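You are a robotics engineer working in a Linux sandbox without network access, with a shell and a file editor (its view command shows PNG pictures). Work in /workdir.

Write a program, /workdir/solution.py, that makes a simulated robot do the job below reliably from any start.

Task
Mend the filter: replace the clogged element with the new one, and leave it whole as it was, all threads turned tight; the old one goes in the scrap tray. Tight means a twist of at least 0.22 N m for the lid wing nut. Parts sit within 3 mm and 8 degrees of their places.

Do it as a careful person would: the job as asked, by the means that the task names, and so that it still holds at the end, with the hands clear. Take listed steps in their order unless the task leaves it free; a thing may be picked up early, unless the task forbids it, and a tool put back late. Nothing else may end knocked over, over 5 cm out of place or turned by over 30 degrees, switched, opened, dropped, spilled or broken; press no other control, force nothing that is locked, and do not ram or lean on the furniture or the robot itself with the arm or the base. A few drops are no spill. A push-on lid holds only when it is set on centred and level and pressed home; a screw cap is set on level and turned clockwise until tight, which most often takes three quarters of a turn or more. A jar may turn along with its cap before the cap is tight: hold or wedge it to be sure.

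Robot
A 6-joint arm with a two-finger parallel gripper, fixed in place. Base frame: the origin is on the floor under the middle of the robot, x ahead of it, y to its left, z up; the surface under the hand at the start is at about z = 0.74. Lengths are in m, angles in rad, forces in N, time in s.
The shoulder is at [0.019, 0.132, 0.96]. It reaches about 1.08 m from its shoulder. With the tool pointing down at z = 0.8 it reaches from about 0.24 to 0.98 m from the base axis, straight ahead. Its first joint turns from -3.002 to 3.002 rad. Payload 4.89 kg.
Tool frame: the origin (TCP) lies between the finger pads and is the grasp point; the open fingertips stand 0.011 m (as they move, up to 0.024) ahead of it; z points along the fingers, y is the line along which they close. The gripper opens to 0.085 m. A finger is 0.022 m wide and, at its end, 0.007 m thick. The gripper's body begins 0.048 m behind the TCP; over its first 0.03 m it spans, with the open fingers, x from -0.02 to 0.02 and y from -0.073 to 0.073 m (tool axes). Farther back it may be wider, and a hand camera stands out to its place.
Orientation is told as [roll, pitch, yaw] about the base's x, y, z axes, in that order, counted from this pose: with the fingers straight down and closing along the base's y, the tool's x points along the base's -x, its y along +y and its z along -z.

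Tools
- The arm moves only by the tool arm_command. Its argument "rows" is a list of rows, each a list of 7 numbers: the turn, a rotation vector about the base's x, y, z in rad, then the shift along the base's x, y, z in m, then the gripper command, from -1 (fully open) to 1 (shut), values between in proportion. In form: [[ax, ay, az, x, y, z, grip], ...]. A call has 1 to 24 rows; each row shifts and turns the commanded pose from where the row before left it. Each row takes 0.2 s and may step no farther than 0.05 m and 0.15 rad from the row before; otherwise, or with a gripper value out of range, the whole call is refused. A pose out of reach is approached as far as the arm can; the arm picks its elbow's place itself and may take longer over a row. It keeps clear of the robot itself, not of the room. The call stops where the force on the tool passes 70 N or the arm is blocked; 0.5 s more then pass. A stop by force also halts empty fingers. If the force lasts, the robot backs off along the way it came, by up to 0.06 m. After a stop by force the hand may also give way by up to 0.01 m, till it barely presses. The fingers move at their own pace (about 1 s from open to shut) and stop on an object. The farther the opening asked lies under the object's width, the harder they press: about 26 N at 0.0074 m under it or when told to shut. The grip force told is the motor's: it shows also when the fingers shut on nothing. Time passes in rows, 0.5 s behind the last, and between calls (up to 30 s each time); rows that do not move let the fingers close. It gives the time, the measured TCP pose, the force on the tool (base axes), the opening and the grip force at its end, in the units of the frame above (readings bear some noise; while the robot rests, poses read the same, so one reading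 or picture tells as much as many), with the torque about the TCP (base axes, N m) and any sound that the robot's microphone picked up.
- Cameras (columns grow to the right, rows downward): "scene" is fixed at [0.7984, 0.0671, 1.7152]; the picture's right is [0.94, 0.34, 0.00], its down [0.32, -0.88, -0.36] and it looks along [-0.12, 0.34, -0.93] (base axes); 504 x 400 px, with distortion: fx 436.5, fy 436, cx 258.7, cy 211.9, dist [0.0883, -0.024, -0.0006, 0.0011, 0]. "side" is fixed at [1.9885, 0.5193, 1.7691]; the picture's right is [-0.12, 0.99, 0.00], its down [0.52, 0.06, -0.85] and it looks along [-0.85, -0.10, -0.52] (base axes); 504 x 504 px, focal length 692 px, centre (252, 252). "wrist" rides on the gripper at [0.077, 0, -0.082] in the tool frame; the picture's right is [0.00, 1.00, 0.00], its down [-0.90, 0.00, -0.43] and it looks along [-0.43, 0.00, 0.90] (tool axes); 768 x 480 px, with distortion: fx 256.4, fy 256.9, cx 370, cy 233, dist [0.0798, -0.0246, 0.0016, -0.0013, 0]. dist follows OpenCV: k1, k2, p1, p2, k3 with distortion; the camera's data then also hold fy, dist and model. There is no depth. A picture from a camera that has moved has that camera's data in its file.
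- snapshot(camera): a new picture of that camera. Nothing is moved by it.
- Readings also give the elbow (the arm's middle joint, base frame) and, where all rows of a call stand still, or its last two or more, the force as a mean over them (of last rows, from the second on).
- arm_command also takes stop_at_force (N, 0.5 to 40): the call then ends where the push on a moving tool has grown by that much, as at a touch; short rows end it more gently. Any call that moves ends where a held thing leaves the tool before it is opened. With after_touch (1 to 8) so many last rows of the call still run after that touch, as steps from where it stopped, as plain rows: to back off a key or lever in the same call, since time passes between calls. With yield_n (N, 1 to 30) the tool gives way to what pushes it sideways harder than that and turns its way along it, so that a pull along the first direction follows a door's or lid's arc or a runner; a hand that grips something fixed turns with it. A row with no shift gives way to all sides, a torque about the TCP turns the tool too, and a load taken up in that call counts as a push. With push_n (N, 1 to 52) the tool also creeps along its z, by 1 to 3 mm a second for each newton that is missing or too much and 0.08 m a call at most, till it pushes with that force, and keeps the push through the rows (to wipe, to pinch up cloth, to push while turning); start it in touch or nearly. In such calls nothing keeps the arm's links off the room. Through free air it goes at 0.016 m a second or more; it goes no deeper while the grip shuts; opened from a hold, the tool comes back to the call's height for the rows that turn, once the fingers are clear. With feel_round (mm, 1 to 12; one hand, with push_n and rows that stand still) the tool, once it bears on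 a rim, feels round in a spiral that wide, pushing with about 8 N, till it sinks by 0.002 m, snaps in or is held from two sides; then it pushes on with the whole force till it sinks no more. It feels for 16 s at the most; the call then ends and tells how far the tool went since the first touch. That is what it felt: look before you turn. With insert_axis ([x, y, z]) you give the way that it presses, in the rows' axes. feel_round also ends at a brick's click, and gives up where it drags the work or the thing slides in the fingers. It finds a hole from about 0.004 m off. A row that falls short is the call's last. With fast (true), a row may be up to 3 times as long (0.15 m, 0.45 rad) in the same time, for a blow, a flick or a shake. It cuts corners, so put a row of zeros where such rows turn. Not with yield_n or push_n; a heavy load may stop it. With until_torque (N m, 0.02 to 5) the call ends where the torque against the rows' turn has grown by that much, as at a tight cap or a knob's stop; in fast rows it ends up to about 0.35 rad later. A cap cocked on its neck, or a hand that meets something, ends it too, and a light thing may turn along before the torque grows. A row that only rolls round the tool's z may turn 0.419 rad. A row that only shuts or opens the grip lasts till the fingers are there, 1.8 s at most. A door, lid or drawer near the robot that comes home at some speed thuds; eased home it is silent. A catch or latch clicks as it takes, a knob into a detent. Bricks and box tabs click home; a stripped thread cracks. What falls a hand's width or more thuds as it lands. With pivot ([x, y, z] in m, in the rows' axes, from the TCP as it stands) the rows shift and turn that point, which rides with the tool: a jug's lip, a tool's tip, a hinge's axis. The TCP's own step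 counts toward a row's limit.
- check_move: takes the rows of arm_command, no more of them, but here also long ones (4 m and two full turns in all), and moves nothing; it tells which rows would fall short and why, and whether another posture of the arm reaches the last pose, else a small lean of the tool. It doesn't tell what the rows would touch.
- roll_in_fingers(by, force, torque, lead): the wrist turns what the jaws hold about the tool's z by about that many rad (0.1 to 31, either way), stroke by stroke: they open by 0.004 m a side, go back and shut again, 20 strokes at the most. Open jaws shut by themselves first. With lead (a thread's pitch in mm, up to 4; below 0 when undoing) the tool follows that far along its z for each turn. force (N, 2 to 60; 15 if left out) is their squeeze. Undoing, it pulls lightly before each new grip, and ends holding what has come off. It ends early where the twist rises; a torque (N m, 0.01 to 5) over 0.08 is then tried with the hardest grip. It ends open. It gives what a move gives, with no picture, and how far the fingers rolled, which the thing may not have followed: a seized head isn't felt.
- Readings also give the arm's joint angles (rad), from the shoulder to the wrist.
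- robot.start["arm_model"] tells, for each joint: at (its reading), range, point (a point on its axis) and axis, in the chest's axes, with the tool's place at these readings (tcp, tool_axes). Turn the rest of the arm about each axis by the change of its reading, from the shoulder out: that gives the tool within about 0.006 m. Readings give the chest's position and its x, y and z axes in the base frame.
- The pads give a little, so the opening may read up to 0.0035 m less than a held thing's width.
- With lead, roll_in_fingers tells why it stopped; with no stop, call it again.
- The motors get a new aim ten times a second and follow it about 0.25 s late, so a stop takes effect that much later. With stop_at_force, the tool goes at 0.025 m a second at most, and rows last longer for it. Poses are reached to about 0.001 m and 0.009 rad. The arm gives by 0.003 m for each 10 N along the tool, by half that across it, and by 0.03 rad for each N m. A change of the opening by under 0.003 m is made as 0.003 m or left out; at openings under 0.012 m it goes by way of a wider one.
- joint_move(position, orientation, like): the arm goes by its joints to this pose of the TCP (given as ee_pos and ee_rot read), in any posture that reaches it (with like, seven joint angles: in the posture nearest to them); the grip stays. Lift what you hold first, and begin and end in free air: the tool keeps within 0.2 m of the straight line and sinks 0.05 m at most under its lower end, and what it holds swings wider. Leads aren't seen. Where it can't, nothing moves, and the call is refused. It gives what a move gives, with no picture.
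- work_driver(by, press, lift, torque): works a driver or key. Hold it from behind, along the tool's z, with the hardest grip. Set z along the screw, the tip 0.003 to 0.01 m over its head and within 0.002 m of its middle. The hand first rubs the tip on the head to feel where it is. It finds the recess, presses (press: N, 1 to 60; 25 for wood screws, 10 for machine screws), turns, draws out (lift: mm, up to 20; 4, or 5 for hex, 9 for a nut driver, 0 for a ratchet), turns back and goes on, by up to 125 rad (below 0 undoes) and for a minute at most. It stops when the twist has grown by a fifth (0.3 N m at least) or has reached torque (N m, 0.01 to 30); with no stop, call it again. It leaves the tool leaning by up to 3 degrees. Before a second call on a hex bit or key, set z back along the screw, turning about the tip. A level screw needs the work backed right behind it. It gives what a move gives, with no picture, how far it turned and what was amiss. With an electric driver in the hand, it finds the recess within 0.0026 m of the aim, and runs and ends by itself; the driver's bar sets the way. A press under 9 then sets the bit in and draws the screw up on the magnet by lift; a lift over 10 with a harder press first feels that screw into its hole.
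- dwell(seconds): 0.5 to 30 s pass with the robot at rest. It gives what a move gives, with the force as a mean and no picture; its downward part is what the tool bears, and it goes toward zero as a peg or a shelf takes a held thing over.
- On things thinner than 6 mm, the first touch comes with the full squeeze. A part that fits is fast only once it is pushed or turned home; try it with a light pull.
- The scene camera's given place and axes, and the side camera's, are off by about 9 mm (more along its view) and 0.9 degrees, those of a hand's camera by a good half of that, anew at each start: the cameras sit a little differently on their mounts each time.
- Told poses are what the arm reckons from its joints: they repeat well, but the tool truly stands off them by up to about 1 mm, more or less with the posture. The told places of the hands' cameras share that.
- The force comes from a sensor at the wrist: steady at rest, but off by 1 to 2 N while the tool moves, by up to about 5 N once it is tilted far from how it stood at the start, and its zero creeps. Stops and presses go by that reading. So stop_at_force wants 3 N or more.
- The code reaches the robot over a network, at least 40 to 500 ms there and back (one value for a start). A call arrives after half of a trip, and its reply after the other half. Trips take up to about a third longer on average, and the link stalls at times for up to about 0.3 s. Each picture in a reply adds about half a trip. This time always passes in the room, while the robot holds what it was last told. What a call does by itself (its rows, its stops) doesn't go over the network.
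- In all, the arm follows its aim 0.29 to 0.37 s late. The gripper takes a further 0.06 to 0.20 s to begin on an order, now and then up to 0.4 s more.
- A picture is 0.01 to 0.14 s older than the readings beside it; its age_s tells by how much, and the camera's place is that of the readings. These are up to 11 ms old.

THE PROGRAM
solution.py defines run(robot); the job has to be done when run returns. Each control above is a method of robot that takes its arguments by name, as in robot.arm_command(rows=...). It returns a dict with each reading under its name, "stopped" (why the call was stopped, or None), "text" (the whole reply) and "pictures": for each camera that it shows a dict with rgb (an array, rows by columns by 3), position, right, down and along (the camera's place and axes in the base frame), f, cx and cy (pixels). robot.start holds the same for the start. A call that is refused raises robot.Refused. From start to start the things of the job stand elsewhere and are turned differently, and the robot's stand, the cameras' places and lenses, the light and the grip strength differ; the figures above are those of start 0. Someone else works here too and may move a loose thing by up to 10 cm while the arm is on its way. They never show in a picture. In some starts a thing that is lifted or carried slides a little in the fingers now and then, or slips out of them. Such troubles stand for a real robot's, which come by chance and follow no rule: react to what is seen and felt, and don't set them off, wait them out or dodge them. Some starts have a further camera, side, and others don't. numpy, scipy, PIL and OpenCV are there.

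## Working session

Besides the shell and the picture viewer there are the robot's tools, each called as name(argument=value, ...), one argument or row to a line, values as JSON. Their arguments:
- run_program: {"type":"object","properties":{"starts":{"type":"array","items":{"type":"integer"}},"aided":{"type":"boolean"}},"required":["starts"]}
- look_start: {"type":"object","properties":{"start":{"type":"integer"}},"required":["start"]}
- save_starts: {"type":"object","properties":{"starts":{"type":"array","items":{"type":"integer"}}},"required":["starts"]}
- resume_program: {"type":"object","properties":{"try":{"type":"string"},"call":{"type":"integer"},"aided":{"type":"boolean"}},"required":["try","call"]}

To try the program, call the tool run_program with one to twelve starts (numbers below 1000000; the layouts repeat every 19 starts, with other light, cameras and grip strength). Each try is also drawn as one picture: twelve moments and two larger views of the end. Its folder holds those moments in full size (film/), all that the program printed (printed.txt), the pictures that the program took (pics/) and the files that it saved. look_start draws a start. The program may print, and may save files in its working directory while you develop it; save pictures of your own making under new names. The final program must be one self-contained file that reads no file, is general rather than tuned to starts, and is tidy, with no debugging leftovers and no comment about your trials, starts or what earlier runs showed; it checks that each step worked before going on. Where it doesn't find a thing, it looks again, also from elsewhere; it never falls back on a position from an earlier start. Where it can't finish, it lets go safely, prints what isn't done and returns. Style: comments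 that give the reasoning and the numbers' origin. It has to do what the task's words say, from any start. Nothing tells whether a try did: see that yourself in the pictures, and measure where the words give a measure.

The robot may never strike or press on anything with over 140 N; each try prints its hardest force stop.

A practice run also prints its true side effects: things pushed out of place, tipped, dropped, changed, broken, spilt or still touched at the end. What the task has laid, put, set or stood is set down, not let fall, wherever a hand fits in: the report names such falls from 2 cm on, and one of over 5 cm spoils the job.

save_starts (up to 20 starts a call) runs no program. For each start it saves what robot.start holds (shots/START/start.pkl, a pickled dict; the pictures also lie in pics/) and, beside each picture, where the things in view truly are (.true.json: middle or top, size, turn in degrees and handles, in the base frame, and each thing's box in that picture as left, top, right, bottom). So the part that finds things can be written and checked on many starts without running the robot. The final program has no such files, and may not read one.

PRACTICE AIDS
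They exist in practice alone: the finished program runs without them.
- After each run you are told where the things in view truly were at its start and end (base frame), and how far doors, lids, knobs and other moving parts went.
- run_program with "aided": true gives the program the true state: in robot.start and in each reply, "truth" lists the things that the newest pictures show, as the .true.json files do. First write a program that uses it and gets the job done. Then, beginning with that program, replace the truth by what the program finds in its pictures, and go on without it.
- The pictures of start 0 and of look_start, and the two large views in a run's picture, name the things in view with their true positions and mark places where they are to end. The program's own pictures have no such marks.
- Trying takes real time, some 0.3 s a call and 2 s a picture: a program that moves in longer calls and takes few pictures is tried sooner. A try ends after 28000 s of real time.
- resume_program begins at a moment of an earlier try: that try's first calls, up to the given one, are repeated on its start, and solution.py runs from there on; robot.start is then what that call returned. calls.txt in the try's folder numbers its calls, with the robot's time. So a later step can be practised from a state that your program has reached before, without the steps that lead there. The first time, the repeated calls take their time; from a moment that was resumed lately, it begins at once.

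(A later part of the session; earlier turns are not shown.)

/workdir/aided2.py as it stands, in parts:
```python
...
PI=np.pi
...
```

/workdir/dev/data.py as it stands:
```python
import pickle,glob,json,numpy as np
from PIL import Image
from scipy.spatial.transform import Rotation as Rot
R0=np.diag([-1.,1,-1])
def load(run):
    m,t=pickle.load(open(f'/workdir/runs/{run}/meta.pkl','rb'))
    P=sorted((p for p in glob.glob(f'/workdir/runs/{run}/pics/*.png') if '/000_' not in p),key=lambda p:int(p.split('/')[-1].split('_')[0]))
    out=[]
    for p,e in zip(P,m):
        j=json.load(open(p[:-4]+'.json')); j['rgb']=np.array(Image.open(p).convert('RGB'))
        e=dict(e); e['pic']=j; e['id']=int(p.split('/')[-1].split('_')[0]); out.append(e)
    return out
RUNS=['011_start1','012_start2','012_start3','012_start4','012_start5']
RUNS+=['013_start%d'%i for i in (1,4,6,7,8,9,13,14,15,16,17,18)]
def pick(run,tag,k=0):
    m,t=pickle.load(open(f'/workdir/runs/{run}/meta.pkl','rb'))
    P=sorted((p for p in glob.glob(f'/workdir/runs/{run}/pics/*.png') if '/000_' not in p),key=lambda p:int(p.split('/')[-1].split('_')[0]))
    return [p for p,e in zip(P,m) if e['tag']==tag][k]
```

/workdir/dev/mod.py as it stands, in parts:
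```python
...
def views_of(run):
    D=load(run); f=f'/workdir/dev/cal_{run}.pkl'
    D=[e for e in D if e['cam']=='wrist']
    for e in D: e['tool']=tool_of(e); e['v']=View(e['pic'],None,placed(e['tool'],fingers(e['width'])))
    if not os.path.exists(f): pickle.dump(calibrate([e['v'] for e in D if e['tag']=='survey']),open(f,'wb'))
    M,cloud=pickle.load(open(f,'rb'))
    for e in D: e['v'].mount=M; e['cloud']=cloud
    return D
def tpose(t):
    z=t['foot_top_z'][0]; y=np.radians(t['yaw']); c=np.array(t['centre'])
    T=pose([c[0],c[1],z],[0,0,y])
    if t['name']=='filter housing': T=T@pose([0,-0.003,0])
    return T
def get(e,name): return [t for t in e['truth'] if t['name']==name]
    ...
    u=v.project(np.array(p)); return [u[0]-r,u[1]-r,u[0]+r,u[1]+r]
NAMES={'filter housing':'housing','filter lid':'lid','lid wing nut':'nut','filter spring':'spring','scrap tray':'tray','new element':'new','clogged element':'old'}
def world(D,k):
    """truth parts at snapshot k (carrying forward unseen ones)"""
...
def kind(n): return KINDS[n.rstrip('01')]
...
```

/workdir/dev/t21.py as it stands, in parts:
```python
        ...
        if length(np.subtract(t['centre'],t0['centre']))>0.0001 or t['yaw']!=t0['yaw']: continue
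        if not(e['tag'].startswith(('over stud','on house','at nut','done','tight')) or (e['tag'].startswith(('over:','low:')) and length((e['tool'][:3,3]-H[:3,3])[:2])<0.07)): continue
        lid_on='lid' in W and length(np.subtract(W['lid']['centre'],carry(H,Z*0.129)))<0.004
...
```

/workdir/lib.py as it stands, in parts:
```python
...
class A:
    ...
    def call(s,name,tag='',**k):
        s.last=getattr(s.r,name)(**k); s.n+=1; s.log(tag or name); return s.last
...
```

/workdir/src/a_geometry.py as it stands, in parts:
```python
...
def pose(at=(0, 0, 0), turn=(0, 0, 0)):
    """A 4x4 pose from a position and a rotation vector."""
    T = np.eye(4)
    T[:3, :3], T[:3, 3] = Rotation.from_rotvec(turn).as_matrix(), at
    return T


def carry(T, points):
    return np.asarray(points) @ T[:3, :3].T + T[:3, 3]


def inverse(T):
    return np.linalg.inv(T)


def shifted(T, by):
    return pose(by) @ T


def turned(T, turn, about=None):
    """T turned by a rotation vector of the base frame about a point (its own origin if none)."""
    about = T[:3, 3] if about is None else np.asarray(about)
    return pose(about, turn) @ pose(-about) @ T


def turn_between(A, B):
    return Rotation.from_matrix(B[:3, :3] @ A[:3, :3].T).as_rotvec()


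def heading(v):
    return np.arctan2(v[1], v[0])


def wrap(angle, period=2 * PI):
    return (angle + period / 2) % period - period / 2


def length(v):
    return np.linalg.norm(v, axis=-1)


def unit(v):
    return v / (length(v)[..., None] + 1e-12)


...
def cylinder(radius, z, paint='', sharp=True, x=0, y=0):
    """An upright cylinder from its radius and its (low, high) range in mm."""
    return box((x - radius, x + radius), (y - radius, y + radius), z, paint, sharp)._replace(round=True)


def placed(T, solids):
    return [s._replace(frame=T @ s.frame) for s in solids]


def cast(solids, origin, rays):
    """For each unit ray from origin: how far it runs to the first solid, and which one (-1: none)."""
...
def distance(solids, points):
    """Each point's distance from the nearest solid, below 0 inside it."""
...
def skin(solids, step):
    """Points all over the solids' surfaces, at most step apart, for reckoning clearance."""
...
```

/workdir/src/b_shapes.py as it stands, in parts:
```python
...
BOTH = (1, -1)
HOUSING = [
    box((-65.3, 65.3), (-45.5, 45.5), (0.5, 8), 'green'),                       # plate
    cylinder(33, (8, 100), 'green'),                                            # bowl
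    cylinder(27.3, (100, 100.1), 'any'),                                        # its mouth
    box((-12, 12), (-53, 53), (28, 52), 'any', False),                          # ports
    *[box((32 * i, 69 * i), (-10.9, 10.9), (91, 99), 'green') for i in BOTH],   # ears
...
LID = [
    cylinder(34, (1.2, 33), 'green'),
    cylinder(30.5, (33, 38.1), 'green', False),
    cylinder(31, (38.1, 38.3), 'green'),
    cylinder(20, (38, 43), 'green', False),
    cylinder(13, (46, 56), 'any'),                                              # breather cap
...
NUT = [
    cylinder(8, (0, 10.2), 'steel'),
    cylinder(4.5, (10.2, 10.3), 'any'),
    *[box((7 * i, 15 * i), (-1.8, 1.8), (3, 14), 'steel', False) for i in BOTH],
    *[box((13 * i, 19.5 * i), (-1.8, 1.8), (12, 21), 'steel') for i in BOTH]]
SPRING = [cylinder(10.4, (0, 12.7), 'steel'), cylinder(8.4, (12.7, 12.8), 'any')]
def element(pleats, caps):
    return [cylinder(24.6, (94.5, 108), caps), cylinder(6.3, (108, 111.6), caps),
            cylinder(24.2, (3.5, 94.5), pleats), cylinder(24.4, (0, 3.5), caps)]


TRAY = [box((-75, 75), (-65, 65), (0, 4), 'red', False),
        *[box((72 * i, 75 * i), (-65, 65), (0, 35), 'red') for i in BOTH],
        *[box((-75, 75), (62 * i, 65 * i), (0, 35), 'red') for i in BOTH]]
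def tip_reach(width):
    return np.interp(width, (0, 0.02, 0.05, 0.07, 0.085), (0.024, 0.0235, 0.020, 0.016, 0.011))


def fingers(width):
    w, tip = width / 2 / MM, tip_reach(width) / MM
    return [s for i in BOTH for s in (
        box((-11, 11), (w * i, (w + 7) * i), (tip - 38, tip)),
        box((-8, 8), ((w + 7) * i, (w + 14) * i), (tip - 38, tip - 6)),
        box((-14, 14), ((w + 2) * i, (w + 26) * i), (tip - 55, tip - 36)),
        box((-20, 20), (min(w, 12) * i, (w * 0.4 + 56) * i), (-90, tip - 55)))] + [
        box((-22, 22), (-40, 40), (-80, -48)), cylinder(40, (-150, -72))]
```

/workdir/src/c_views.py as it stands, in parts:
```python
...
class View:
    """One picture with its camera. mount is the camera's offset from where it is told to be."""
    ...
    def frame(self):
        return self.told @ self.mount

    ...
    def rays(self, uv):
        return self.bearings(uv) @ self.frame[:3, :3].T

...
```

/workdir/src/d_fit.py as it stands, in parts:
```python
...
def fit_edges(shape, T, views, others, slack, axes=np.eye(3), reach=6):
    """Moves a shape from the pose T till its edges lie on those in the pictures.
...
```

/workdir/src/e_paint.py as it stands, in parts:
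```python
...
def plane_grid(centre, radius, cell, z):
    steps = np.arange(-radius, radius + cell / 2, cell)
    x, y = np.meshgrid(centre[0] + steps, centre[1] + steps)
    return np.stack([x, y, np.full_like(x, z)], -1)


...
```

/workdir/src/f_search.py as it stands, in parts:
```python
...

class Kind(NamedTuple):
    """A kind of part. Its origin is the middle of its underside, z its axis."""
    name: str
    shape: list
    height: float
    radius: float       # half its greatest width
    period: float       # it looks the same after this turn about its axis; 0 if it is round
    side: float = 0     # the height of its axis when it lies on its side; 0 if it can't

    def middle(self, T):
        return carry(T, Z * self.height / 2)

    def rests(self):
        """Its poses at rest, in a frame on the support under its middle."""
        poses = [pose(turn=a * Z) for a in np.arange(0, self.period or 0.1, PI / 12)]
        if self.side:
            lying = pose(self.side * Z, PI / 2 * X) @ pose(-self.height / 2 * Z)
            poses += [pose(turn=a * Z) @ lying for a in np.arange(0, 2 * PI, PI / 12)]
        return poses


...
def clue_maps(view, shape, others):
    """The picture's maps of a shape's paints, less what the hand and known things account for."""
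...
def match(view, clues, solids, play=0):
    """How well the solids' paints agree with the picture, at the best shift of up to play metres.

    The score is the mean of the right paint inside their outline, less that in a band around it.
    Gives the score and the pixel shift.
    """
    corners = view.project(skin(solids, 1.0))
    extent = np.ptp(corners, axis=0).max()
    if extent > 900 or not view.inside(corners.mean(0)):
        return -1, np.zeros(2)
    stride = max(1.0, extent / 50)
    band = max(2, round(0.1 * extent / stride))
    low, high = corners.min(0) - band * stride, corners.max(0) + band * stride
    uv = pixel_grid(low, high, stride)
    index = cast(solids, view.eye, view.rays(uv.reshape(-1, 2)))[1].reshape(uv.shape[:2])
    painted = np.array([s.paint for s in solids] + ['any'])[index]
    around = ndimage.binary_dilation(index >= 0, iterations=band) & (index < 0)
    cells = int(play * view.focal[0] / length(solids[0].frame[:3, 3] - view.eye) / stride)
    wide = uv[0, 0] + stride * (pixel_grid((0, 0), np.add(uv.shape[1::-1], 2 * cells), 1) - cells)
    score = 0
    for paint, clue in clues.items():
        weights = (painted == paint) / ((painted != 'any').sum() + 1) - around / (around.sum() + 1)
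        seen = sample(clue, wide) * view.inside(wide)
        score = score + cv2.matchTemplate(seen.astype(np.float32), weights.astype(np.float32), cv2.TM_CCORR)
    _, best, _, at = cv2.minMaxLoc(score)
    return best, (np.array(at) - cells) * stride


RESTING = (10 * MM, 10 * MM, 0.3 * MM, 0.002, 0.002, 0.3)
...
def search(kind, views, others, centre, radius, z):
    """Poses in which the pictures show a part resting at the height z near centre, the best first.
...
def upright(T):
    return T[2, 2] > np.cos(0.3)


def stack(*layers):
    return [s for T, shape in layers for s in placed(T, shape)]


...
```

```bash
cd /workdir/dev; cat > t26.py <<'E'
from mod import *
import collections
S=collections.defaultdict(list); rng=np.random.default_rng(0)
for run in RUNS:
    D=views_of(run)
    for k,e in enumerate(D):
        tag,_,name=e['tag'].partition(':')
        if tag in('over stud','at nut','tight'): name='lid wing nut'
        elif tag not in('parked','seek','near','on house','at','done') : continue
        L=get(e,name)
        if not L: continue
        t=min(L,key=lambda t:length(np.subtract(t['centre'],e['ee_pos'])))
        if t['tilt']>3 or length(np.subtract(t['centre'],e['ee_pos'])[:2])>0.02: continue
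        W=world(D,k); K=KINDS[NAMES[name]]; v=e['v']
        oth=[s for n,u in W.items() if u['centre']!=t['centre'] and u['tilt']<20 and not(n=='old' and name=='new element' and False) for s in placed(tpose(u),kind(n).shape)]
        T0=tpose(t); sl=(.005,.005,.0003,.002,.002,.2)
        pr=shifted(turned(T0,Z*rng.normal()*0.04),np.r_[rng.normal(size=2)*0.0008,0])
        T,s=fit_edges(K.shape,pr,[v],oth,sl)
        neg=[]
        for d in(0.004,0.008,0.02,0.06):
            a=rng.random()*7; Tn,sn=fit_edges(K.shape,shifted(T0,d*np.array([np.cos(a),np.sin(a),0])),[v],oth,sl)
            neg.append(sn*(length((Tn-T0)[:2,3])>0.0016))
        hz=e['tool'][2,3]-T0[2,3]
        S[(name,tag,'%.2f'%(round(hz/0.03)*0.03))].append((*(e['tool'][:3,:3].T@(T-T0)[:3,3])[:2]*1000,wrap(heading(T[:3,0])-heading(T0[:3,0]),PI)*100*(K.period>0),s,*neg))
for k,v in sorted(S.items()):
    v=np.array(v)
    if len(v)>2: print('%-44s n%3d'%(' '.join(k),len(v)),'mean',v.mean(0)[:3],'max',abs(v).max(0)[:3],'s %.2f..%.2f'%(v[:,3].min(),np.median(v[:,3])),'neg',v[:,4:].max(0))
E
time python t26.py
```

```text
clogged element at 0.12                      n 14 mean [0.6  0.23 0.  ] max [1.13 1.44 0.  ] s 0.32..0.50 neg [0.26 0.29 0.21 0.24]
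clogged element on house 0.18                n 14 mean [-0.01  0.44  0.  ] max [0.96 1.4  0.  ] s 0.49..0.56 neg [0.49 0.32 0.23 0.17]
clogged element on house 0.21                n 14 mean [0.01 0.41 0.  ] max [1.1  1.21 0.  ] s 0.50..0.58 neg [0.   0.43 0.25 0.13]
clogged element parked 0.21                  n 13 mean [ 0.33 -0.12  0.  ] max [0.95 1.55 0.  ] s 0.60..0.66 neg [0.65 0.65 0.23 0.22]
filter lid at 0.03                           n 15 mean [-0.1   0.2  -0.33] max [1.23 1.06 8.36] s 0.32..0.41 neg [0.18 0.18 0.13 0.18]
filter lid done 0.09                         n  9 mean [-0.12 -0.19  0.13] max [0.93 1.   0.92] s 0.52..0.58 neg [0.23 0.26 0.15 0.09]
filter lid near 0.03                         n 10 mean [ 0.   -0.28 -0.63] max [1.   1.11 8.89] s 0.15..0.45 neg [0.53 0.12 0.1  0.13]
filter lid near 0.12                         n 10 mean [-0.2  -0.35  1.42] max [ 1.54  1.22 12.55] s 0.44..0.61 neg [0.   0.19 0.13 0.09]
filter lid on house 0.09                     n 15 mean [ 0.01  0.16 -1.28] max [ 0.75  1.09 12.17] s 0.39..0.58 neg [0.22 0.22 0.17 0.15]
filter lid on house 0.12                     n 15 mean [-0.03  0.2   0.18] max [1.08 1.07 1.28] s 0.54..0.61 neg [0.13 0.28 0.15 0.19]
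filter lid parked 0.09                       n 14 mean [-0.07 -0.11  0.34] max [1.72 1.12 1.19] s 0.55..0.63 neg [0.66 0.26 0.13 0.1 ]
filter lid seek 0.21                         n 11 mean [-0.14 -0.08  0.28] max [2.16 1.7  1.5 ] s 0.55..0.61 neg [0.67 0.67 0.19 0.19]
filter spring at 0.03                        n 14 mean [0.44 0.09 0.  ] max [1.13 1.01 0.  ] s 0.52..0.56 neg [0.54 0.41 0.26 0.32]
filter spring done 0.06                      n 10 mean [ 1.83 -0.13  0.  ] max [2.57 1.69 0.  ] s 0.40..0.50 neg [0.59 0.41 0.29 0.26]
filter spring near 0.03                      n 11 mean [0.71 0.27 0.  ] max [1.99 1.07 0.  ] s 0.42..0.48 neg [0.53 0.37 0.29 0.09]
filter spring near 0.09                      n 10 mean [0.13 0.06 0.  ] max [1.48 0.9  0.  ] s 0.53..0.63 neg [0.39 0.48 0.37 0.16]
filter spring on house 0.06                  n 14 mean [0.12 0.22 0.  ] max [0.86 1.18 0.  ] s 0.59..0.67 neg [0.53 0.4  0.31 0.31]
filter spring on house 0.09                  n 14 mean [0.04 0.21 0.  ] max [1.12 1.26 0.  ] s 0.69..0.72 neg [0.   0.48 0.23 0.46]
filter spring parked 0.09                    n 14 mean [-0.18  0.07  0.  ] max [1.18 0.89 0.  ] s 0.48..0.71 neg [0.47 0.4  0.37 0.15]
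filter spring seek 0.21                      n 11 mean [-0.59 -0.04  0.  ] max [1.51 1.31 0.  ] s 0.41..0.69 neg [0.34 0.6  0.26 0.12]
lid wing nut at nut 0.03                     n138 mean [ 0.   -0.11  0.7 ] max [ 3.91  1.89 12.12] s 0.19..0.49 neg [0.5  0.44 0.45 0.29]
lid wing nut near 0.03                       n 18 mean [-0.03 -0.05  0.32] max [0.95 1.3  1.58] s 0.37..0.57 neg [0.35 0.28 0.23 0.06]
lid wing nut near 0.09                       n 17 mean [ 0.08 -0.05  0.51] max [0.92 1.27 1.57] s 0.53..0.64 neg [0.46 0.39 0.22 0.08]
lid wing nut over stud 0.06                  n 34 mean [ 0.61 -0.1   0.82] max [2.17 1.06 6.68] s 0.37..0.56 neg [0.59 0.48 0.28 0.34]
lid wing nut parked 0.09                     n 29 mean [-0.03  0.07  0.39] max [0.79 1.69 1.48] s 0.56..0.65 neg [0.56 0.47 0.22 0.21]
lid wing nut seek 0.21                       n 17 mean [-0.06 -0.1   0.32] max [1.08 1.49 1.74] s 0.58..0.65 neg [0.   0.57 0.34 0.15]
lid wing nut tight 0.03                      n 18 mean [ 0.32 -0.14  2.76] max [ 1.36  2.42 17.48] s 0.32..0.40 neg [0.42 0.34 0.46 0.27]
new element done 0.18                        n 11 mean [0.04 0.01 0.  ] max [1.02 0.99 0.  ] s 0.65..0.72 neg [0.   0.35 0.24 0.13]
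new element near 0.12                        n 12 mean [0.31 0.05 0.  ] max [1.6  0.81 0.  ] s 0.49..0.58 neg [0.68 0.24 0.21 0.16]
new element near 0.18                        n 12 mean [-0.05  0.05  0.  ] max [1.43 1.06 0.  ] s 0.53..0.65 neg [0.58 0.26 0.2  0.15]
new element seek 0.21                        n 12 mean [-0.14  0.17  0.  ] max [1.35 1.12 0.  ] s 0.53..0.58 neg [0.   0.15 0.19 0.13]
real	0m49.738s
user	0m49.320s
sys	0m0.604s
```

```bash
cd /workdir/src; cat > g_arm.py <<'E'


# ----------------------------------------------------------------------------- the arm

DOWN = pose(turn=PI * Y)    # the tool's axes with the fingers straight down, at yaw 0
STILL = np.zeros(6)
BRISK, GUARDED, CREEP = 35 * MM, 20 * MM, 2 * MM    # steps of a row: in free air, near things, at a touch


class Setback(Exception):
    """An attempt has failed. After a fresh look it can be made again."""


class Unfinished(Exception):
    """The job can't go on."""


def tool_pose(at, yaw, lean=(0, 0, 0)):
    return pose(at, lean) @ pose(turn=yaw * Z) @ DOWN


def lean_and_yaw(T):
    lean = unit(np.cross(-Z, T[:3, 2])) * np.arccos(np.clip(-T[2, 2], -1, 1))
    return lean, heading((pose(turn=-lean) @ T @ DOWN)[:3, 0])


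def line(A, B, pace, roll=0.0):
    """Tool poses from A to B, one for each row. Of the ways round it takes the one nearest to roll."""
    (lean_a, yaw_a), (lean_b, yaw_b) = lean_and_yaw(A), lean_and_yaw(B)
    shift, lean, roll = B[:3, 3] - A[:3, 3], lean_b - lean_a, roll + wrap(yaw_b - yaw_a - roll)
    rows = int(max(length(shift) / pace, (abs(roll) + length(lean)) / 0.14)) + 1    # a row may turn 0.15 rad
    return [tool_pose(A[:3, 3] + t * shift, yaw_a + t * roll, lean_a + t * lean) for t in np.linspace(0, 1, rows + 1)]


class Linkage:
    """The arm's six joints, to tell beforehand what it can reach and where its links will be."""

    def __init__(self, start):
        model, chest = start['arm_model'], pose(start['chest position'])
        chest[:3, :3] = np.transpose(start['chest axes'])
        self.real = [i for i, (low, high) in enumerate(model['range']) if high > low]
        self.home, self.range = np.array(model['at'])[self.real], np.array(model['range'])[self.real]
        self.points = carry(chest, model['point'])[self.real]
        self.axes = unit(np.array(model['axis'])[self.real] @ chest[:3, :3].T)
        self.tool = chest @ pose(model['tcp'], Rotation.from_matrix(np.transpose(model['tool_axes'])).as_rotvec())
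        # Rows of spheres stand for the links. The upper arm's housings are 0.12 m thick, the other
        # links 0.09 m; 0.01 m more allows for the model's own error.
        shoulder, elbow, wrist, middle, last = self.points[1:]
        upper = elbow + self.axes[1] * ((shoulder - elbow) @ self.axes[1])
        centre = middle + self.axes[4] * ((last - middle) @ self.axes[4])
        links = [(1, shoulder, upper, 0.07), (2, elbow, wrist, 0.055), (3, wrist, middle, 0.055),
                 (4, middle, centre, 0.055), (5, centre, last, 0.055)]
        self.links = [(joint, np.linspace(a, b, 12), radius) for joint, a, b, radius in links]

    def motions(self, joints):
        """For each posture and each joint, how the link behind it has moved since the start."""
        T, motions = np.eye(4), []
        for point, axis, turn in zip(self.points, self.axes, (joints - self.home).T):
            step = np.tile(np.eye(4), (len(joints), 1, 1))
            step[:, :3, :3] = Rotation.from_rotvec(np.outer(turn, axis)).as_matrix()
            step[:, :3, 3] = point - step[:, :3, :3] @ point
            T = T @ step
            motions.append(T)
        return np.stack(motions, 1)

    def spheres(self, joints):
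        motions = self.motions(joints)
        return np.vstack([np.c_[carry(m[joint], points), np.full(len(points), radius)]
                          for m in motions for joint, points, radius in self.links])

    def solve(self, goals, joints=None, spare=0.12):
        """The joints for each tool pose, and whether it is reached with spare rad left at each joint.

        Without joints to begin from, the posture is that of the start, swung round to the goal.
        """
        goals, free = np.array(goals), joints is None
        if free:
            joints = np.tile(self.home, (len(goals), 1))
            swing = wrap(heading((goals[:, :3, 3] - self.points[0]).T) - heading(self.tool[:3, 3] - self.points[0]))
            joints[:, 0] += swing
            joints[:, 5] += swing + lean_and_yaw(self.tool)[1] - np.array([lean_and_yaw(T)[1] for T in goals])
        for _ in range(14):
            motions = self.motions(joints)
            tool = motions[:, -1] @ self.tool
            axes, points = (np.einsum('njab,jb->nja', motions[..., :3, :3], v) for v in (self.axes, self.points))
            J = np.concatenate([np.cross(axes, tool[:, None, :3, 3] - points - motions[..., :3, 3]), axes], -1)
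            turn = Rotation.from_matrix(goals[:, :3, :3] @ tool[:, :3, :3].transpose(0, 2, 1)).as_rotvec()
            miss = np.c_[goals[:, :3, 3] - tool[:, :3, 3], turn]
            step = np.linalg.solve(J @ J.transpose(0, 2, 1) + 1e-4 * np.eye(6), J @ miss[..., None])[..., 0]
            joints = joints + step / np.maximum(1, abs(step).max(1, keepdims=True) / 0.4)
        if free:
            joints[:, 5] = wrap(joints[:, 5])
        inside = ((joints > self.range[:, 0] + spare) & (joints < self.range[:, 1] - spare)).all(1)
        # With the elbow or the wrist nearly straight, the arm follows its aim badly.
        bent = (joints[:, 2] > 3 * spare) & (np.sin(joints[:, 4]) > 3 * spare)
        return joints, (length(miss) < 1 * MM) & inside & bent


class Arm:
    """The robot's controls. Each move is reckoned from the measured pose, so errors don't add up."""

    def __init__(self, robot):
        self.robot, self.reading, self.linkage = robot, robot.start, Linkage(robot.start)
        self.opening = self.width       # the opening asked for, 0 to squeeze
        self.held_width = 0
        self.mount = np.eye(4)

    @property
    def T(self):
        return pose(self.reading['ee_pos'], Rotation.from_euler('xyz', self.reading['ee_rot']).as_rotvec()) @ DOWN

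    @property
    def joints(self):
        return np.array(self.reading['joint angles'])[self.linkage.real]

    @property
    def width(self):
        return self.reading['width']

    @property
    def lift_force(self):
        return self.reading['contact_force'][2]

    @property
    def twist(self):
        """The torque with which a held thing resists a clockwise turn."""
        return self.reading['moment'][2]

    def view(self, picture, mount=None):
        return View(picture, mount, placed(self.T, fingers(self.width)))

    def look(self):
        return self.view(self.robot.snapshot(camera='wrist')['pictures']['wrist'], self.mount)

    def send(self, steps, **options):
        """Runs rows of a turn and a shift each. Tells whether the stop set by the options ended them."""
        grip = np.clip(1 - 2 * self.opening / 0.085, -1, 1)
        for first in range(0, len(steps), 24):
            rows = [np.append(step, grip).tolist() for step in steps[first:first + 24]]
            self.reading = self.robot.arm_command(rows=rows, **options)
            stopped = self.reading['stopped']
            if self.held_width and (self.width < 0.7 * self.held_width or 'left the tool' in (stopped or '')):
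                self.held_width = 0
                raise Setback('a part slipped out of the fingers')
            if stopped and not options:
                raise Setback('the arm was stopped: ' + stopped)
            if stopped:
                return True
        return False

    def follow(self, poses, **options):
        """The last row stands still, so that the reading and a picture find the arm at rest."""
        steps = [np.r_[turn_between(A, B), B[:3, 3] - A[:3, 3]] for A, B in zip(poses, poses[1:])]
        stopped = self.send(steps + [STILL], **options)
        if not stopped and length(self.T[:3, 3] - poses[-1][:3, 3]) > 10 * MM:
            raise Setback('the arm fell short of a pose')
        return stopped

    def go(self, T, pace=BRISK):
        self.follow(line(self.T, T, pace))

    def ease(self, T, force, creep):
        """Goes to T unless it touches something first, and tells whether it did.

        The last creep metres go at 10 mm/s: the arm stops 0.3 s late, and each mm of that adds 2.5 N.
        """
        way = self.T[:3, 3] - T[:3, 3]
        near = shifted(T, unit(way) * min(creep, length(way)))
        return self.follow(line(self.T, near, GUARDED) + line(near, T, CREEP)[1:], stop_at_force=force)

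    def rise(self, by):
        """Up or down from the present aim, which keeps whatever strain there is."""
        rows = int(abs(by) / GUARDED) + 1
        self.send([np.r_[0, 0, 0, Z * by / rows]] * rows + [STILL] * 2)

    def roll(self, by, pace=0.4, **options):
        """Turns about the vertical, anticlockwise as seen from above."""
        rows = int(np.ceil(abs(by) / pace))
        return self.send([np.r_[Z * by / max(rows, 1), 0, 0, 0]] * rows, **options)

    def grip(self, opening):
        self.opening, self.held_width = opening, 0
        self.send([STILL])
E
cat > h_scene.py <<'E'


# ----------------------------------------------------------------------------- what is where

class Part:
    """A thing of the job. If it is on another part or in the hand, it moves with that."""

    def __init__(self, kind, T, on=None):
        self.kind = kind
        self.put(T, on)

    def put(self, T, on=None):
        self.on, self.local = on, T if on is None else inverse(on.T) @ T

    @property
    def T(self):
        return self.local if self.on is None else self.on.T @ self.local

    @property
    def middle(self):
        return self.kind.middle(self.T)


def spheres_of(solids, step, radius):
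    points = skin(solids, step)
    return np.c_[points, np.full(len(points), radius)]


def moved_spheres(poses, spheres):
    return np.vstack([np.c_[carry(T, spheres[:, :3]), spheres[:, 3]] for T in poses])


def hand_spheres(width):
    """The hand's surface: the fingers finely, the rest coarsely and with 4 mm to spare."""
    return np.vstack([spheres_of(fingers(width), 6 * MM, 0), spheres_of(knuckles(width) + WRIST, 16 * MM, 4 * MM)])


def gaps(solids, spheres, limit=0.04):
    """Each solid's distance from the nearest of the spheres (x, y, z, radius), up to the limit."""
    found = []
    for s in solids:
        reach = abs(s.frame[:3, :3]) @ s.half + limit
        near = spheres[spheres[:, 2] - spheres[:, 3] < s.frame[2, 3] + reach[2]]
        near = near[(abs(near[:, :3] - s.frame[:3, 3]) < reach + near[:, 3:]).all(1)]
        found.append((distance([s], near[:, :3]) - near[:, 3]).min(initial=limit))
    return np.array(found + [limit])


def crowding(solids, spheres):
    """0 if the spheres have 15 mm of room all round, more as they have less, endless if they touch."""
    room = gaps(solids, spheres)
    return np.inf if room.min() < 0.5 * MM else (np.maximum(1 - room / (15 * MM), 0) ** 2).sum()


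class Scene:
    """What is known of the bench and the things on it."""

    def __init__(self):
        self.z, self.parts, self.leaflet = BENCH_HEIGHT, [], []

    def add(self, kind, T, on=None):
        self.parts.append(Part(kind, T, on))
        return self.parts[-1]

    def solids(self, *without):
        kept = [part for part in self.parts if part not in without and part.on not in without]
        return self.leaflet + [s for part in kept for s in placed(part.T, part.kind.shape)]

    def whole(self, part):
        """The part's kind, with what sits on it. That has play of its own, so its edges don't count."""
        paints = {s.paint for s in part.kind.shape}
        riders = [s._replace(sharp=False, paint=s.paint if s.paint in paints else 'any')
                  for other in self.parts if other.on is part for s in placed(other.local, other.kind.shape)]
        return part.kind._replace(shape=part.kind.shape + riders)

    def track(self, part, views, spins=(0,)):
        """Whether the pictures show the part within a few mm of its pose; if so, the pose is set right."""
        kind, others = self.whole(part), self.solids(part)
        fits = [fit_edges(kind.shape, turned(part.T, spin * Z, part.middle), views, others, RESTING) for spin in spins]
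        T, support = fit_edges(kind.shape, max(fits, key=lambda fit: fit[1])[0], views, others, RESTING)
        view, colour = views[-1], 1
        if part.on is None:
            colour = match(view, clue_maps(view, kind.shape, others)[0], placed(T, kind.shape), 2 * MM)[0]
        # A part that is there has a third or more of its edges borne out, bare bench a quarter at most.
        there = support > 0.3 and colour + support > 0.65
        if there:
            part.put(T, part.on)
        return there

    def candidates(self, part, views, places):
        """Likely poses of a part, the best first. places are (centre, radius, height) to look in."""
        kind, others = self.whole(part), self.solids(part)
        found = [(colour + support, T) for place in places
                 for T, colour, support in search(kind, views, others, *place)
                 if colour + support > 0.8 and distance(others, skin(placed(T, kind.shape), 0.01)).min() > -3 * MM]
        return [T for _, T in sorted(found, key=lambda f: -f[0])]
E
python - <<'E'
p='/workdir/src/b_shapes.py'; s=open(p).read()
a=s.index("def fingers(width):")
s=s[:a]+'''def fingers(width):
    """The fingers at an opening, in the tool's frame."""
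    w, tip = width / 2 / MM, tip_reach(width) / MM
    return [s for i in BOTH for s in (box((-11, 11), (w * i, (w + 7) * i), (tip - 38, tip)),
                                      box((-8, 8), ((w + 7) * i, (w + 14) * i), (tip - 38, tip - 6)))]


def knuckles(width):
    """The links behind the fingers, and the gripper's body."""
    w, tip = width / 2 / MM, tip_reach(width) / MM
    links = [s for i in BOTH for s in (box((-14, 14), ((w + 2) * i, (w + 26) * i), (tip - 55, tip - 36)),
                                       box((-20, 20), (min(w, 12) * i, (w * 0.4 + 56) * i), (-90, tip - 55)))]
    return links + [box((-22, 22), (-40, 40), (-80, -48)), cylinder(40, (-150, -72))]


WRIST = [box((38, 100), (-30, 30), (-118, -76)), box((-55, -38), (-20, 20), (-150, -95))]   # camera, cable box
BENCH_HEIGHT = 0.74
'''
open(p,'w').write(s)
p='/workdir/src/g_arm.py'; s=open(p).read()
s=s.replace("placed(self.T, fingers(self.width))","placed(self.T, fingers(self.width) + knuckles(self.width))")
open(p,'w').write(s)
p='/workdir/dev/mod.py'; s=open(p).read()
s=s.replace("fingers(e['width'])","fingers(e['width'])+knuckles(e['width'])")
open(p,'w').write(s)
p='/workdir/src/f_search.py'; s=open(p).read()
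s=s.replace('''class Kind(NamedTuple):''','''class Hold(NamedTuple):
    """A way to take a part: the pads close across its axis."""
    width: float
    height: float       # where on the axis
    depth: float        # how far the fingertips reach past that point
    spin: float = 0     # the hand's yaw in the part's frame; at 0 it closes along the part's y


class Kind(NamedTuple):''')
s=s.replace('''    side: float = 0     # the height of its axis when it lies on its side; 0 if it can't
''','''    side: float = 0     # the height of its axis when it lies on its side; 0 if it can't
    draw: float = 0     # how far it has to be lifted to be out of its seat
    holds: tuple = ()   # the first is the one it is fitted with
''')
a=s.index("STUDS = ")
s=s[:a]+'''# Seats, in the housing's frame; the spring's is in the element's.
STUDS = [pose((58 * MM * i, 0, 136 * MM)) for i in BOTH]
LID_SEAT, ELEMENT_SEAT, SPRING_SEAT = pose(100 * MM * Z), pose(12 * MM * Z), pose(108 * MM * Z)
TRAY_FLOOR = pose(4 * MM * Z)

# The holds keep the fingertips 1.5 mm or more above what the part stands on, or above the bowl's rim.
# A wing nut is held by its hub with the wings between the pads; lying on its side, by the wings' tips.
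KINDS = dict(
    closed=Kind('filter', HOUSING + placed(LID_SEAT, LID), 158 * MM, 70 * MM, PI),
    housing=Kind('housing', HOUSING, 150 * MM, 70 * MM, PI),
    tray=Kind('scrap tray', TRAY, 35 * MM, 75 * MM, PI),
    lid=Kind('lid', LID, 58 * MM, 69 * MM, PI, 0, 51 * MM, (Hold(68 * MM, 22 * MM, 12.4 * MM),)),
    nut=Kind('wing nut', NUT, 21 * MM, 20 * MM, PI, 8.3 * MM, 15 * MM,
             (Hold(16.5 * MM, 10 * MM, 8 * MM), Hold(39 * MM, 16 * MM, 7 * MM, PI / 2))),
    spring=Kind('spring', SPRING, 13 * MM, 10.5 * MM, 0, 10.5 * MM, 4 * MM, (Hold(21 * MM, 10 * MM, 8.3 * MM),)),
    old=Kind('clogged element', element('dark', 'any'), 112 * MM, 24.6 * MM, 0, 24.6 * MM, 88 * MM,
             (Hold(49.3 * MM, 102 * MM, 10 * MM),)))
KINDS['new'] = KINDS['old']._replace(name='new element', shape=element('yellow', 'steel'))
'''
# hand-hidden pixels count neither for nor against
s=s.replace('''    index = cast(solids, view.eye, view.rays(uv.reshape(-1, 2)))[1].reshape(uv.shape[:2])
    painted = np.array([s.paint for s in solids] + ['any'])[index]
    around = ndimage.binary_dilation(index >= 0, iterations=band) & (index < 0)
''','''    index = cast(solids + view.hand, view.eye, view.rays(uv.reshape(-1, 2)))[1].reshape(uv.shape[:2])
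    painted = np.array([s.paint for s in solids] + ['any'] * (len(view.hand) + 1))[index]
    around = ndimage.binary_dilation((index >= 0) & (index < len(solids)), iterations=band) & (index < 0)
''')
open(p,'w').write(s)
E
grep -h "left the tool" -r ../runs/013_start1/*.txt | head -3; head -c 1500 ../runs/013_start1/calls.txt; ls ../runs/013_start1
```

```text
269 NOTE ['heard: thud', 'stopped in row 8: the held thing left the tool; the commande']
1 1.2 s arm_command
2 3.8 s arm_command
3 3.9 s snapshot
4 7.2 s arm_command
5 7.3 s snapshot
6 10.6 s arm_command
7 10.8 s snapshot
8 13.9 s arm_command
9 14.0 s snapshot
10 18.3 s arm_command
11 18.4 s snapshot
12 21.5 s arm_command
13 21.7 s snapshot
14 24.6 s arm_command
15 24.7 s snapshot
16 26.4 s arm_command
17 26.5 s snapshot
18 30.0 s arm_command
19 30.1 s snapshot
20 33.8 s arm_command
21 34.0 s snapshot
22 34.2 s snapshot
23 38.1 s arm_command
24 38.2 s snapshot
25 39.3 s arm_command
26 40.7 s arm_command
27 40.8 s snapshot
28 42.3 s arm_command
29 45.3 s arm_command
30 47.1 s arm_command
31 49.8 s arm_command
32 50.8 s arm_command
33 50.9 s snapshot
34 52.8 s arm_command
35 55.6 s arm_command
36 57.2 s arm_command
37 59.6 s arm_command
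38 60.6 s arm_command
39 62.4 s arm_command
40 65.2 s arm_command
41 66.8 s arm_command
42 69.2 s arm_command
43 70.2 s arm_command
44 71.8 s arm_command
45 74.6 s arm_command
46 76.5 s arm_command
47 78.9 s arm_command
48 79.9 s arm_command
49 81.7 s arm_command
50 84.5 s arm_command
51 86.1 s arm_command
52 88.5 s arm_command
53 89.5 s arm_command
54 89.7 s snapshot
55 91.3 s arm_command
56 94.2 s arm_command
57 95.8 s arm_command
58 96.8 s arm_command
59 98.3 s arm_command
60 100.8 s arm_command
61 101.8 s arm_command
62 103.4 s arm_command
63 106.2 s arm_command
64 107.8 s arm_command
65 108.8 s arm_command
66 110.4 s arm_command
67 112.8 s arm_command
68 113.8 s arm_command
69 115.5 s arm_command
70 118.3 s arm_command
71 119.9calls.txt
film
film.png
meta.pkl
pics
printed.txt
solution.py
```

```bash
cd /workdir/src; cat > i_handler.py <<'E'


# ----------------------------------------------------------------------------- handling parts

class Grip(NamedTuple):
    tool: np.ndarray    # the tool's pose in the part's frame
    width: float
    opening: float      # of the fingers on the way in and out
    working: bool       # whether the part can be fitted with it


def grips(part):
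    """The ways to take a part as it stands or lies, each with its cost.

    The hand may pitch about the line on which it closes, since that leaves the pads flat on the part.
    15 and 30 degrees reach far or hemmed-in parts. 62 degrees suit a lying one: the hand leans 28
    degrees to take it, which its camera just allows, and 62 degrees the other way to stand it up.
    """
    kind = part.kind
    floor = part.T[2, 3] if upright(part.T) else part.middle[2] - kind.side
    for hold, pitch, play in itertools.product(kind.holds, np.radians((0, 15, -15, 30, -30, 62)), (20 * MM, 9 * MM)):
        tip, working = tip_reach(hold.width), hold is kind.holds[0] and pitch == 0
        corners = np.array([(11 * MM * i, 0, tip) for i in BOTH])
        for spin in np.arange(0, 2 * PI, kind.period or PI / 12) + hold.spin:
            G = pose(hold.height * Z, spin * Z) @ pose(turn=pitch * Y) @ DOWN @ pose((hold.depth - tip) * Z)
            G = shifted(G, Z * max(0, 1.5 * MM - carry(G, corners)[:, 2].min()))
            T = shifted(part.T @ G, Z * max(0, floor + 1.5 * MM - carry(part.T @ G, corners)[:, 2].min()))
            if abs(T[2, 1]) < 0.1 and -T[2, 2] > np.cos(0.6):
                cost = (0 if working else 1.5 + abs(pitch)) + (0.6 if play < 10 * MM else 0)
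                yield cost, Grip(inverse(part.T) @ T, hold.width, min(hold.width + play, 0.085), working)


def backed(T, by):
    """The tool's pose drawn back along its own axis."""
    return T @ pose(-by * Z)


def apart(A, B):
    """How far two poses differ; a turn counts as the way it moves a point 30 mm out."""
    return length(A[:3, 3] - B[:3, 3]) + 30 * MM * length(turn_between(A, B))


class Handler:
    """Finds parts, takes them and puts them down, keeping the hand and the arm clear of the rest."""
    ROOM = 12 * MM      # kept on the way from place to place
    HOVER = 55 * MM     # from this far off, a held part goes in under guard

    def __init__(self, robot):
        self.arm, self.scene = Arm(robot), Scene()
        self.bench = None
        self.held = self.grip = self.first_fit = self.vouched = None

    # ------------------------------------------------------------------------- planning

    def load_spheres(self):
        return spheres_of(placed(self.held.local, self.held.kind.shape), 8 * MM, 0) if self.held else np.zeros((0, 4))

    def route(self, goal):
        """The lowest clear way to a tool pose, as three legs: up, across and down. None if there is none."""
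        arm, solids = self.arm, self.scene.solids()
        (target,), (reached,) = arm.linkage.solve([goal])
        roll = (target - arm.joints) @ (1, 0, 0, 0, 0, -1)
        spheres = np.vstack([hand_spheres(max(arm.width, arm.opening)), self.load_spheres()])

        def room(poses, first, last):
            joints, fine = arm.linkage.solve(poses, np.linspace(first, last, len(poses)), spare=0.03)
            swept = np.vstack([moved_spheres(poses, spheres), arm.linkage.spheres(joints)])
            return min(gaps(solids, swept).min(), (swept[:, 2] - swept[:, 3]).min() - self.scene.z) if fine.all() else -1

        if not reached or room([goal], target, target) < 1 * MM:
            return None
        # Where the way begins or ends close to something, it must at least come no closer.
        needs = [min(self.ROOM, room([T], q, q) - 1 * MM) for T, q in ((arm.T, arm.joints), (goal, target))]
        for z in np.arange(max(arm.T[2, 3], goal[2, 3]), self.scene.z + 0.55, 0.02):
            A, B = (shifted(T, Z * (z - T[2, 3])) for T in (arm.T, goal))
            if (room(line(A, B, 15 * MM, roll), arm.joints, target) >= self.ROOM
                    and room(line(arm.T, A, 15 * MM), arm.joints, arm.joints) >= needs[0]
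                    and room(line(B, goal, 15 * MM), target, target) >= needs[1]):
                return line(arm.T, A, BRISK), line(A, B, BRISK, roll), line(B, goal, BRISK)

    def travel(self, *goals):
        """Goes to the first of the goals to which there is a way."""
        legs = next(filter(None, map(self.route, goals)), None)
        if not legs:
            raise Setback('there is no clear way for the arm')
        for leg in legs:
            # One call for each leg, since the arm cuts the corners within a call.
            if apart(leg[0], leg[-1]) > 1 * MM or len(leg) > 2:
                self.arm.follow(leg)

    def choose(self, options, spheres, solids, wrist=None):
        """Of (cost, result, tool poses) options, the total cost and result of the best that the arm can do.

        spheres gives the hand's spheres for a result. wrist is the wanted angle of the last joint.
        """
        linkage, best = self.arm.linkage, (np.inf, None)
        if not options:
            return best
        poses = np.array([option[2] for option in options])
        joints, reached = (x.reshape(poses.shape[:2] + x.shape[1:]) for x in linkage.solve(poses.reshape(-1, 4, 4)))
        turn = abs(joints[:, 0, 5] - (self.arm.joints[5] / 2 if wrist is None else wrist))
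        costs = np.array([option[0] for option in options]) + turn * (0.02 if wrist is None else 0.3)
        for i in np.argsort(costs):
            if reached[i].all() and costs[i] < best[0]:
                swept = np.vstack([moved_spheres(poses[i], spheres(options[i][1])), linkage.spheres(joints[i])])
                cost = costs[i] + crowding(solids, swept)
                if cost < best[0] and (swept[:, 2] - swept[:, 3]).min() > self.scene.z - 1 * MM:
                    best = cost, options[i][1]
        return best

    def choose_grip(self, part, wrist):
        options = [(cost, grip, [backed(part.T @ grip.tool, by) for by in (0, 20 * MM, 50 * MM)])
                   for cost, grip in grips(part)]
        _, grip = self.choose(options, lambda grip: hand_spheres(grip.opening), self.scene.solids(), wrist)
        if grip is None:
            raise Unfinished(f'the hand cannot get at the {part.kind.name} where it is')
        return grip

    def choose_spin(self, T, spins, solids, wrist=None):
        """The best way round for the held part to stand at T, as a cost and a pose.

        The hand needs room to let go there, and to take the part again with its working grip.
        """
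        kind, options = self.held.kind, []
        spheres = np.vstack([hand_spheres(self.grip.opening), self.load_spheres()])
        for spin in spins:
            goal = T @ pose(turn=spin * Z)
            tool = goal @ inverse(self.held.local)
            options.append((0, goal, [tool, shifted(tool, self.HOVER * Z)]))
        return self.choose(options, lambda _: spheres, solids, wrist)

    def choose_spot(self, centre, barred):
        """Where on the bench to stand the held part: close by, well inland, and with room round it."""
        kind, bench = self.held.kind, self.bench
        solids = self.scene.solids() + barred
        spots = plane_grid(centre, 0.36, 0.02, self.scene.z).reshape(-1, 3)
        size = (kind.radius + kind.holds[0].width / 2) / 2
        room = np.minimum(bench.at(bench.room, spots) + 0.01, distance(solids, spots + 0.02 * Z)) - size
        inland = bench.at(bench.inland, spots) - kind.radius
        costs = (2 * length((spots - self.held.middle)[:, :2])
                 + 25 * np.maximum(0.04 - room, 0) + 20 * np.maximum(0.06 - inland, 0))
        # The working grip must reach it there, so that it needn't be moved twice.
        _, reached = self.arm.linkage.solve([tool_pose(spot + 0.025 * Z, heading(spot)) for spot in spots], spare=0.2)
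        best = (np.inf, None)
        for i in np.argsort(costs):
            if reached[i] and min(room[i], inland[i]) > 5 * MM and costs[i] < best[0]:
                cost, T = self.choose_spin(pose(spots[i]), np.arange(0, 2 * PI, PI / 8), solids)
                best = min(best, (cost + costs[i], T), key=lambda option: option[0])
        if best[1] is None:
            raise Unfinished(f'there is no room for the {kind.name} on the bench')
        return best[1]

    # ------------------------------------------------------------------------- looking

    def fit_in_hand(self, view, slack):
        """The held part's pose in the tool's frame as a picture shows it, and how well it shows it."""
        T, support = fit_edges(self.held.kind.shape, self.held.T, [view], [], slack, self.arm.T[:3, :3], 8)
        return inverse(self.arm.T) @ T, support

    def look(self):
        """A picture. With a part in the hand it is also checked that this still sits as it did."""
        view = self.arm.look()
        if self.held:
            # The pads leave it free to slide along the tool's x and z and to turn about y and z.
            local, support = self.fit_in_hand(view, (2 * MM, 0.5 * MM, 2 * MM, 0.01, 0.06, 0.01))
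            self.first_fit = self.first_fit or (local, support)
            # Fits of a part that sits fast repeat to within 1.7 mm and 0.08 rad.
            if apart(local, self.first_fit[0]) > 4 * MM or support < self.first_fit[1] / 2:
                self.first_fit = None
                raise Setback(f'the {self.held.kind.name} slid in the fingers')
            view.hand += placed(self.held.T, self.held.kind.shape)
        return view

    def look_from(self, point, height, turn, pitch=0.0):
        """A picture from over a point, or from as near as the arm can come. turn counts from the arm's heading."""
        def vantage(up, back):
            at = np.r_[point[:2] - back * unit(point[:2]), self.scene.z + height + up + hanging]
            yaw = self.arm.linkage.solve([tool_pose(at, heading(at))])[0][0, 0] + turn
            return pose(at, yaw * Z) @ pose(turn=pitch * Y) @ DOWN

        hanging = self.held.local[2, 3] if self.held else 0
        offsets = sorted(itertools.product((0, 0.04, 0.08, 0.14, 0.22), (0, 0.05, 0.1, 0.18, 0.3)), key=sum)
        self.travel(*itertools.starmap(vantage, offsets))
        return self.look()

    def confirm(self, part, views):
        """Whether a part is where it was thought to be. If not, it has been found anew and the hand has moved."""
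        before = part.T
        if part.on and not self.confirm(part.on, views):
            return False
        if self.scene.track(part, views):
            return apart(before, part.T) < 5 * MM
        if part is self.vouched:    # a search has just found it here, so this view of it is merely poor
            return True
        self.find(part)
        self.vouched = part if apart(before, part.T) < 5 * MM else None
        return False

    def places(self, part, centre):
        """Where near centre a part may have come to rest, as (centre, radius, height)."""
        return [(centre, 0.17, self.scene.z)]

    def seats(self, part):
        """Seats into which a part may have fallen, as (pose, what that is on)."""
        return []

    def find(self, part):
        """Looks for a part round the place where it was last known, and then in wider rings."""
        scene, last = self.scene, part.middle
        rings = [last + r * np.array([np.cos(a), np.sin(a), 0])
                 for r, n in ((0, 1), (0.17, 6), (0.36, 10)) for a in np.arange(n) * 2 * PI / n]
        for centre in rings:
            if centre is not rings[0] and self.bench.at(self.bench.inland, centre) < 0:
                continue
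            scene.drop(part)
            views = [self.look_from(centre, 0.21, turn) for turn in (-2, 0, 2)]
            guesses = [(T, None) for T in scene.candidates(part, views, self.places(part, centre))[:3]]
            for T, on in (self.seats(part) if centre is rings[0] else []) + guesses:
                scene.add(part, T, on)
                if scene.track(part, views, part.kind.spins):
                    height = part.middle[2] - scene.z + part.kind.height / 2 + 0.07
                    if scene.track(part, [self.look_from(part.middle, height, turn) for turn in (1, -1)]):
                        return
                scene.drop(part)
        raise Unfinished(f'the {part.kind.name} is nowhere to be seen')

    # ------------------------------------------------------------------------- taking and putting

    def clear_of(self, part):
        """How far back from its grip the hand has its fingertips 10 mm clear of the part."""
        outline = carry(inverse(self.grip.tool), skin(part.kind.shape, 0.02))
        return tip_reach(self.grip.opening) - outline[:, 2].min() + 10 * MM

    def reach(self, part, wrist=None):
        """Brings the open fingers round a part.

        Someone may move it at any moment, so it is looked at from above, from close by and once more
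        when the fingers are round it, and the approach begins afresh if it has moved.
        """
        arm = self.arm
        for _ in range(8):
            self.grip = grip = self.choose_grip(part, wrist)
            arm.opening, clear = grip.opening, self.clear_of(part)
            self.travel(*(backed(part.T @ grip.tool, clear + more) for more in (0.05, 0.03, 0.08)))
            views = [self.look()]
            if not self.confirm(part, views):
                continue
            if arm.ease(backed(part.T @ grip.tool, clear), 5, 0):
                arm.go(backed(arm.T, 0.05))
                self.find(part)
                continue
            views.append(self.look())
            if not (self.confirm(part, views[1:]) and self.confirm(part, views)):
                continue
            touched = arm.ease(part.T @ grip.tool, 4, 8 * MM)
            if not touched and (part is self.vouched or self.scene.shows(part, self.look())):
                return
            arm.go(backed(arm.T, clear + 0.03), GUARDED)
            before = part.T
            self.find(part)
            self.vouched = part if apart(before, part.T) < 5 * MM else None
        raise Setback(f'the fingers did not get round the {part.kind.name}')

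    def squeeze(self, part):
        self.arm.grip(0)
        self.vouched = None
        # The pads give, so the opening reads up to 3.5 mm less than the part's width.
        if not -4 * MM < self.arm.width - self.grip.width < 2.5 * MM:
            raise Setback(f'the fingers did not close on the {part.kind.name}')

    def lift(self, part):
        """Takes the gripped part off what it stands on."""
        arm, draw = self.arm, part.kind.draw if part.on else 0
        self.scene.drop(part)
        part.put(part.T, arm)
        self.held, self.first_fit, arm.held_width = part, None, arm.width
        # The pads have centred it between them; where it sits along them, the picture tells.
        part.local[1, 3] -= (part.local @ pose(self.grip.tool[:3, 3]))[1, 3]
        arm.go(shifted(arm.T, Z * (draw + 0.02)) if draw else backed(arm.T, 0.04), GUARDED)
        fits = []
        for spin in part.kind.spins:
            part.local = part.local @ pose(turn=spin * Z)
            fits.append(self.fit_in_hand(arm.look(), (2 * MM, 0.5 * MM, 0.3 * MM, 0.01, 0.01, 0.2)))

    def let_go(self, on=None):
        """Opens the fingers. The part is then known to be where the hand had it."""
        part = self.held
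        self.scene.add(part, part.T, on)
        self.held = self.vouched = None
        self.arm.grip(self.grip.opening)
        return part
E
```

```text
(no output)
```

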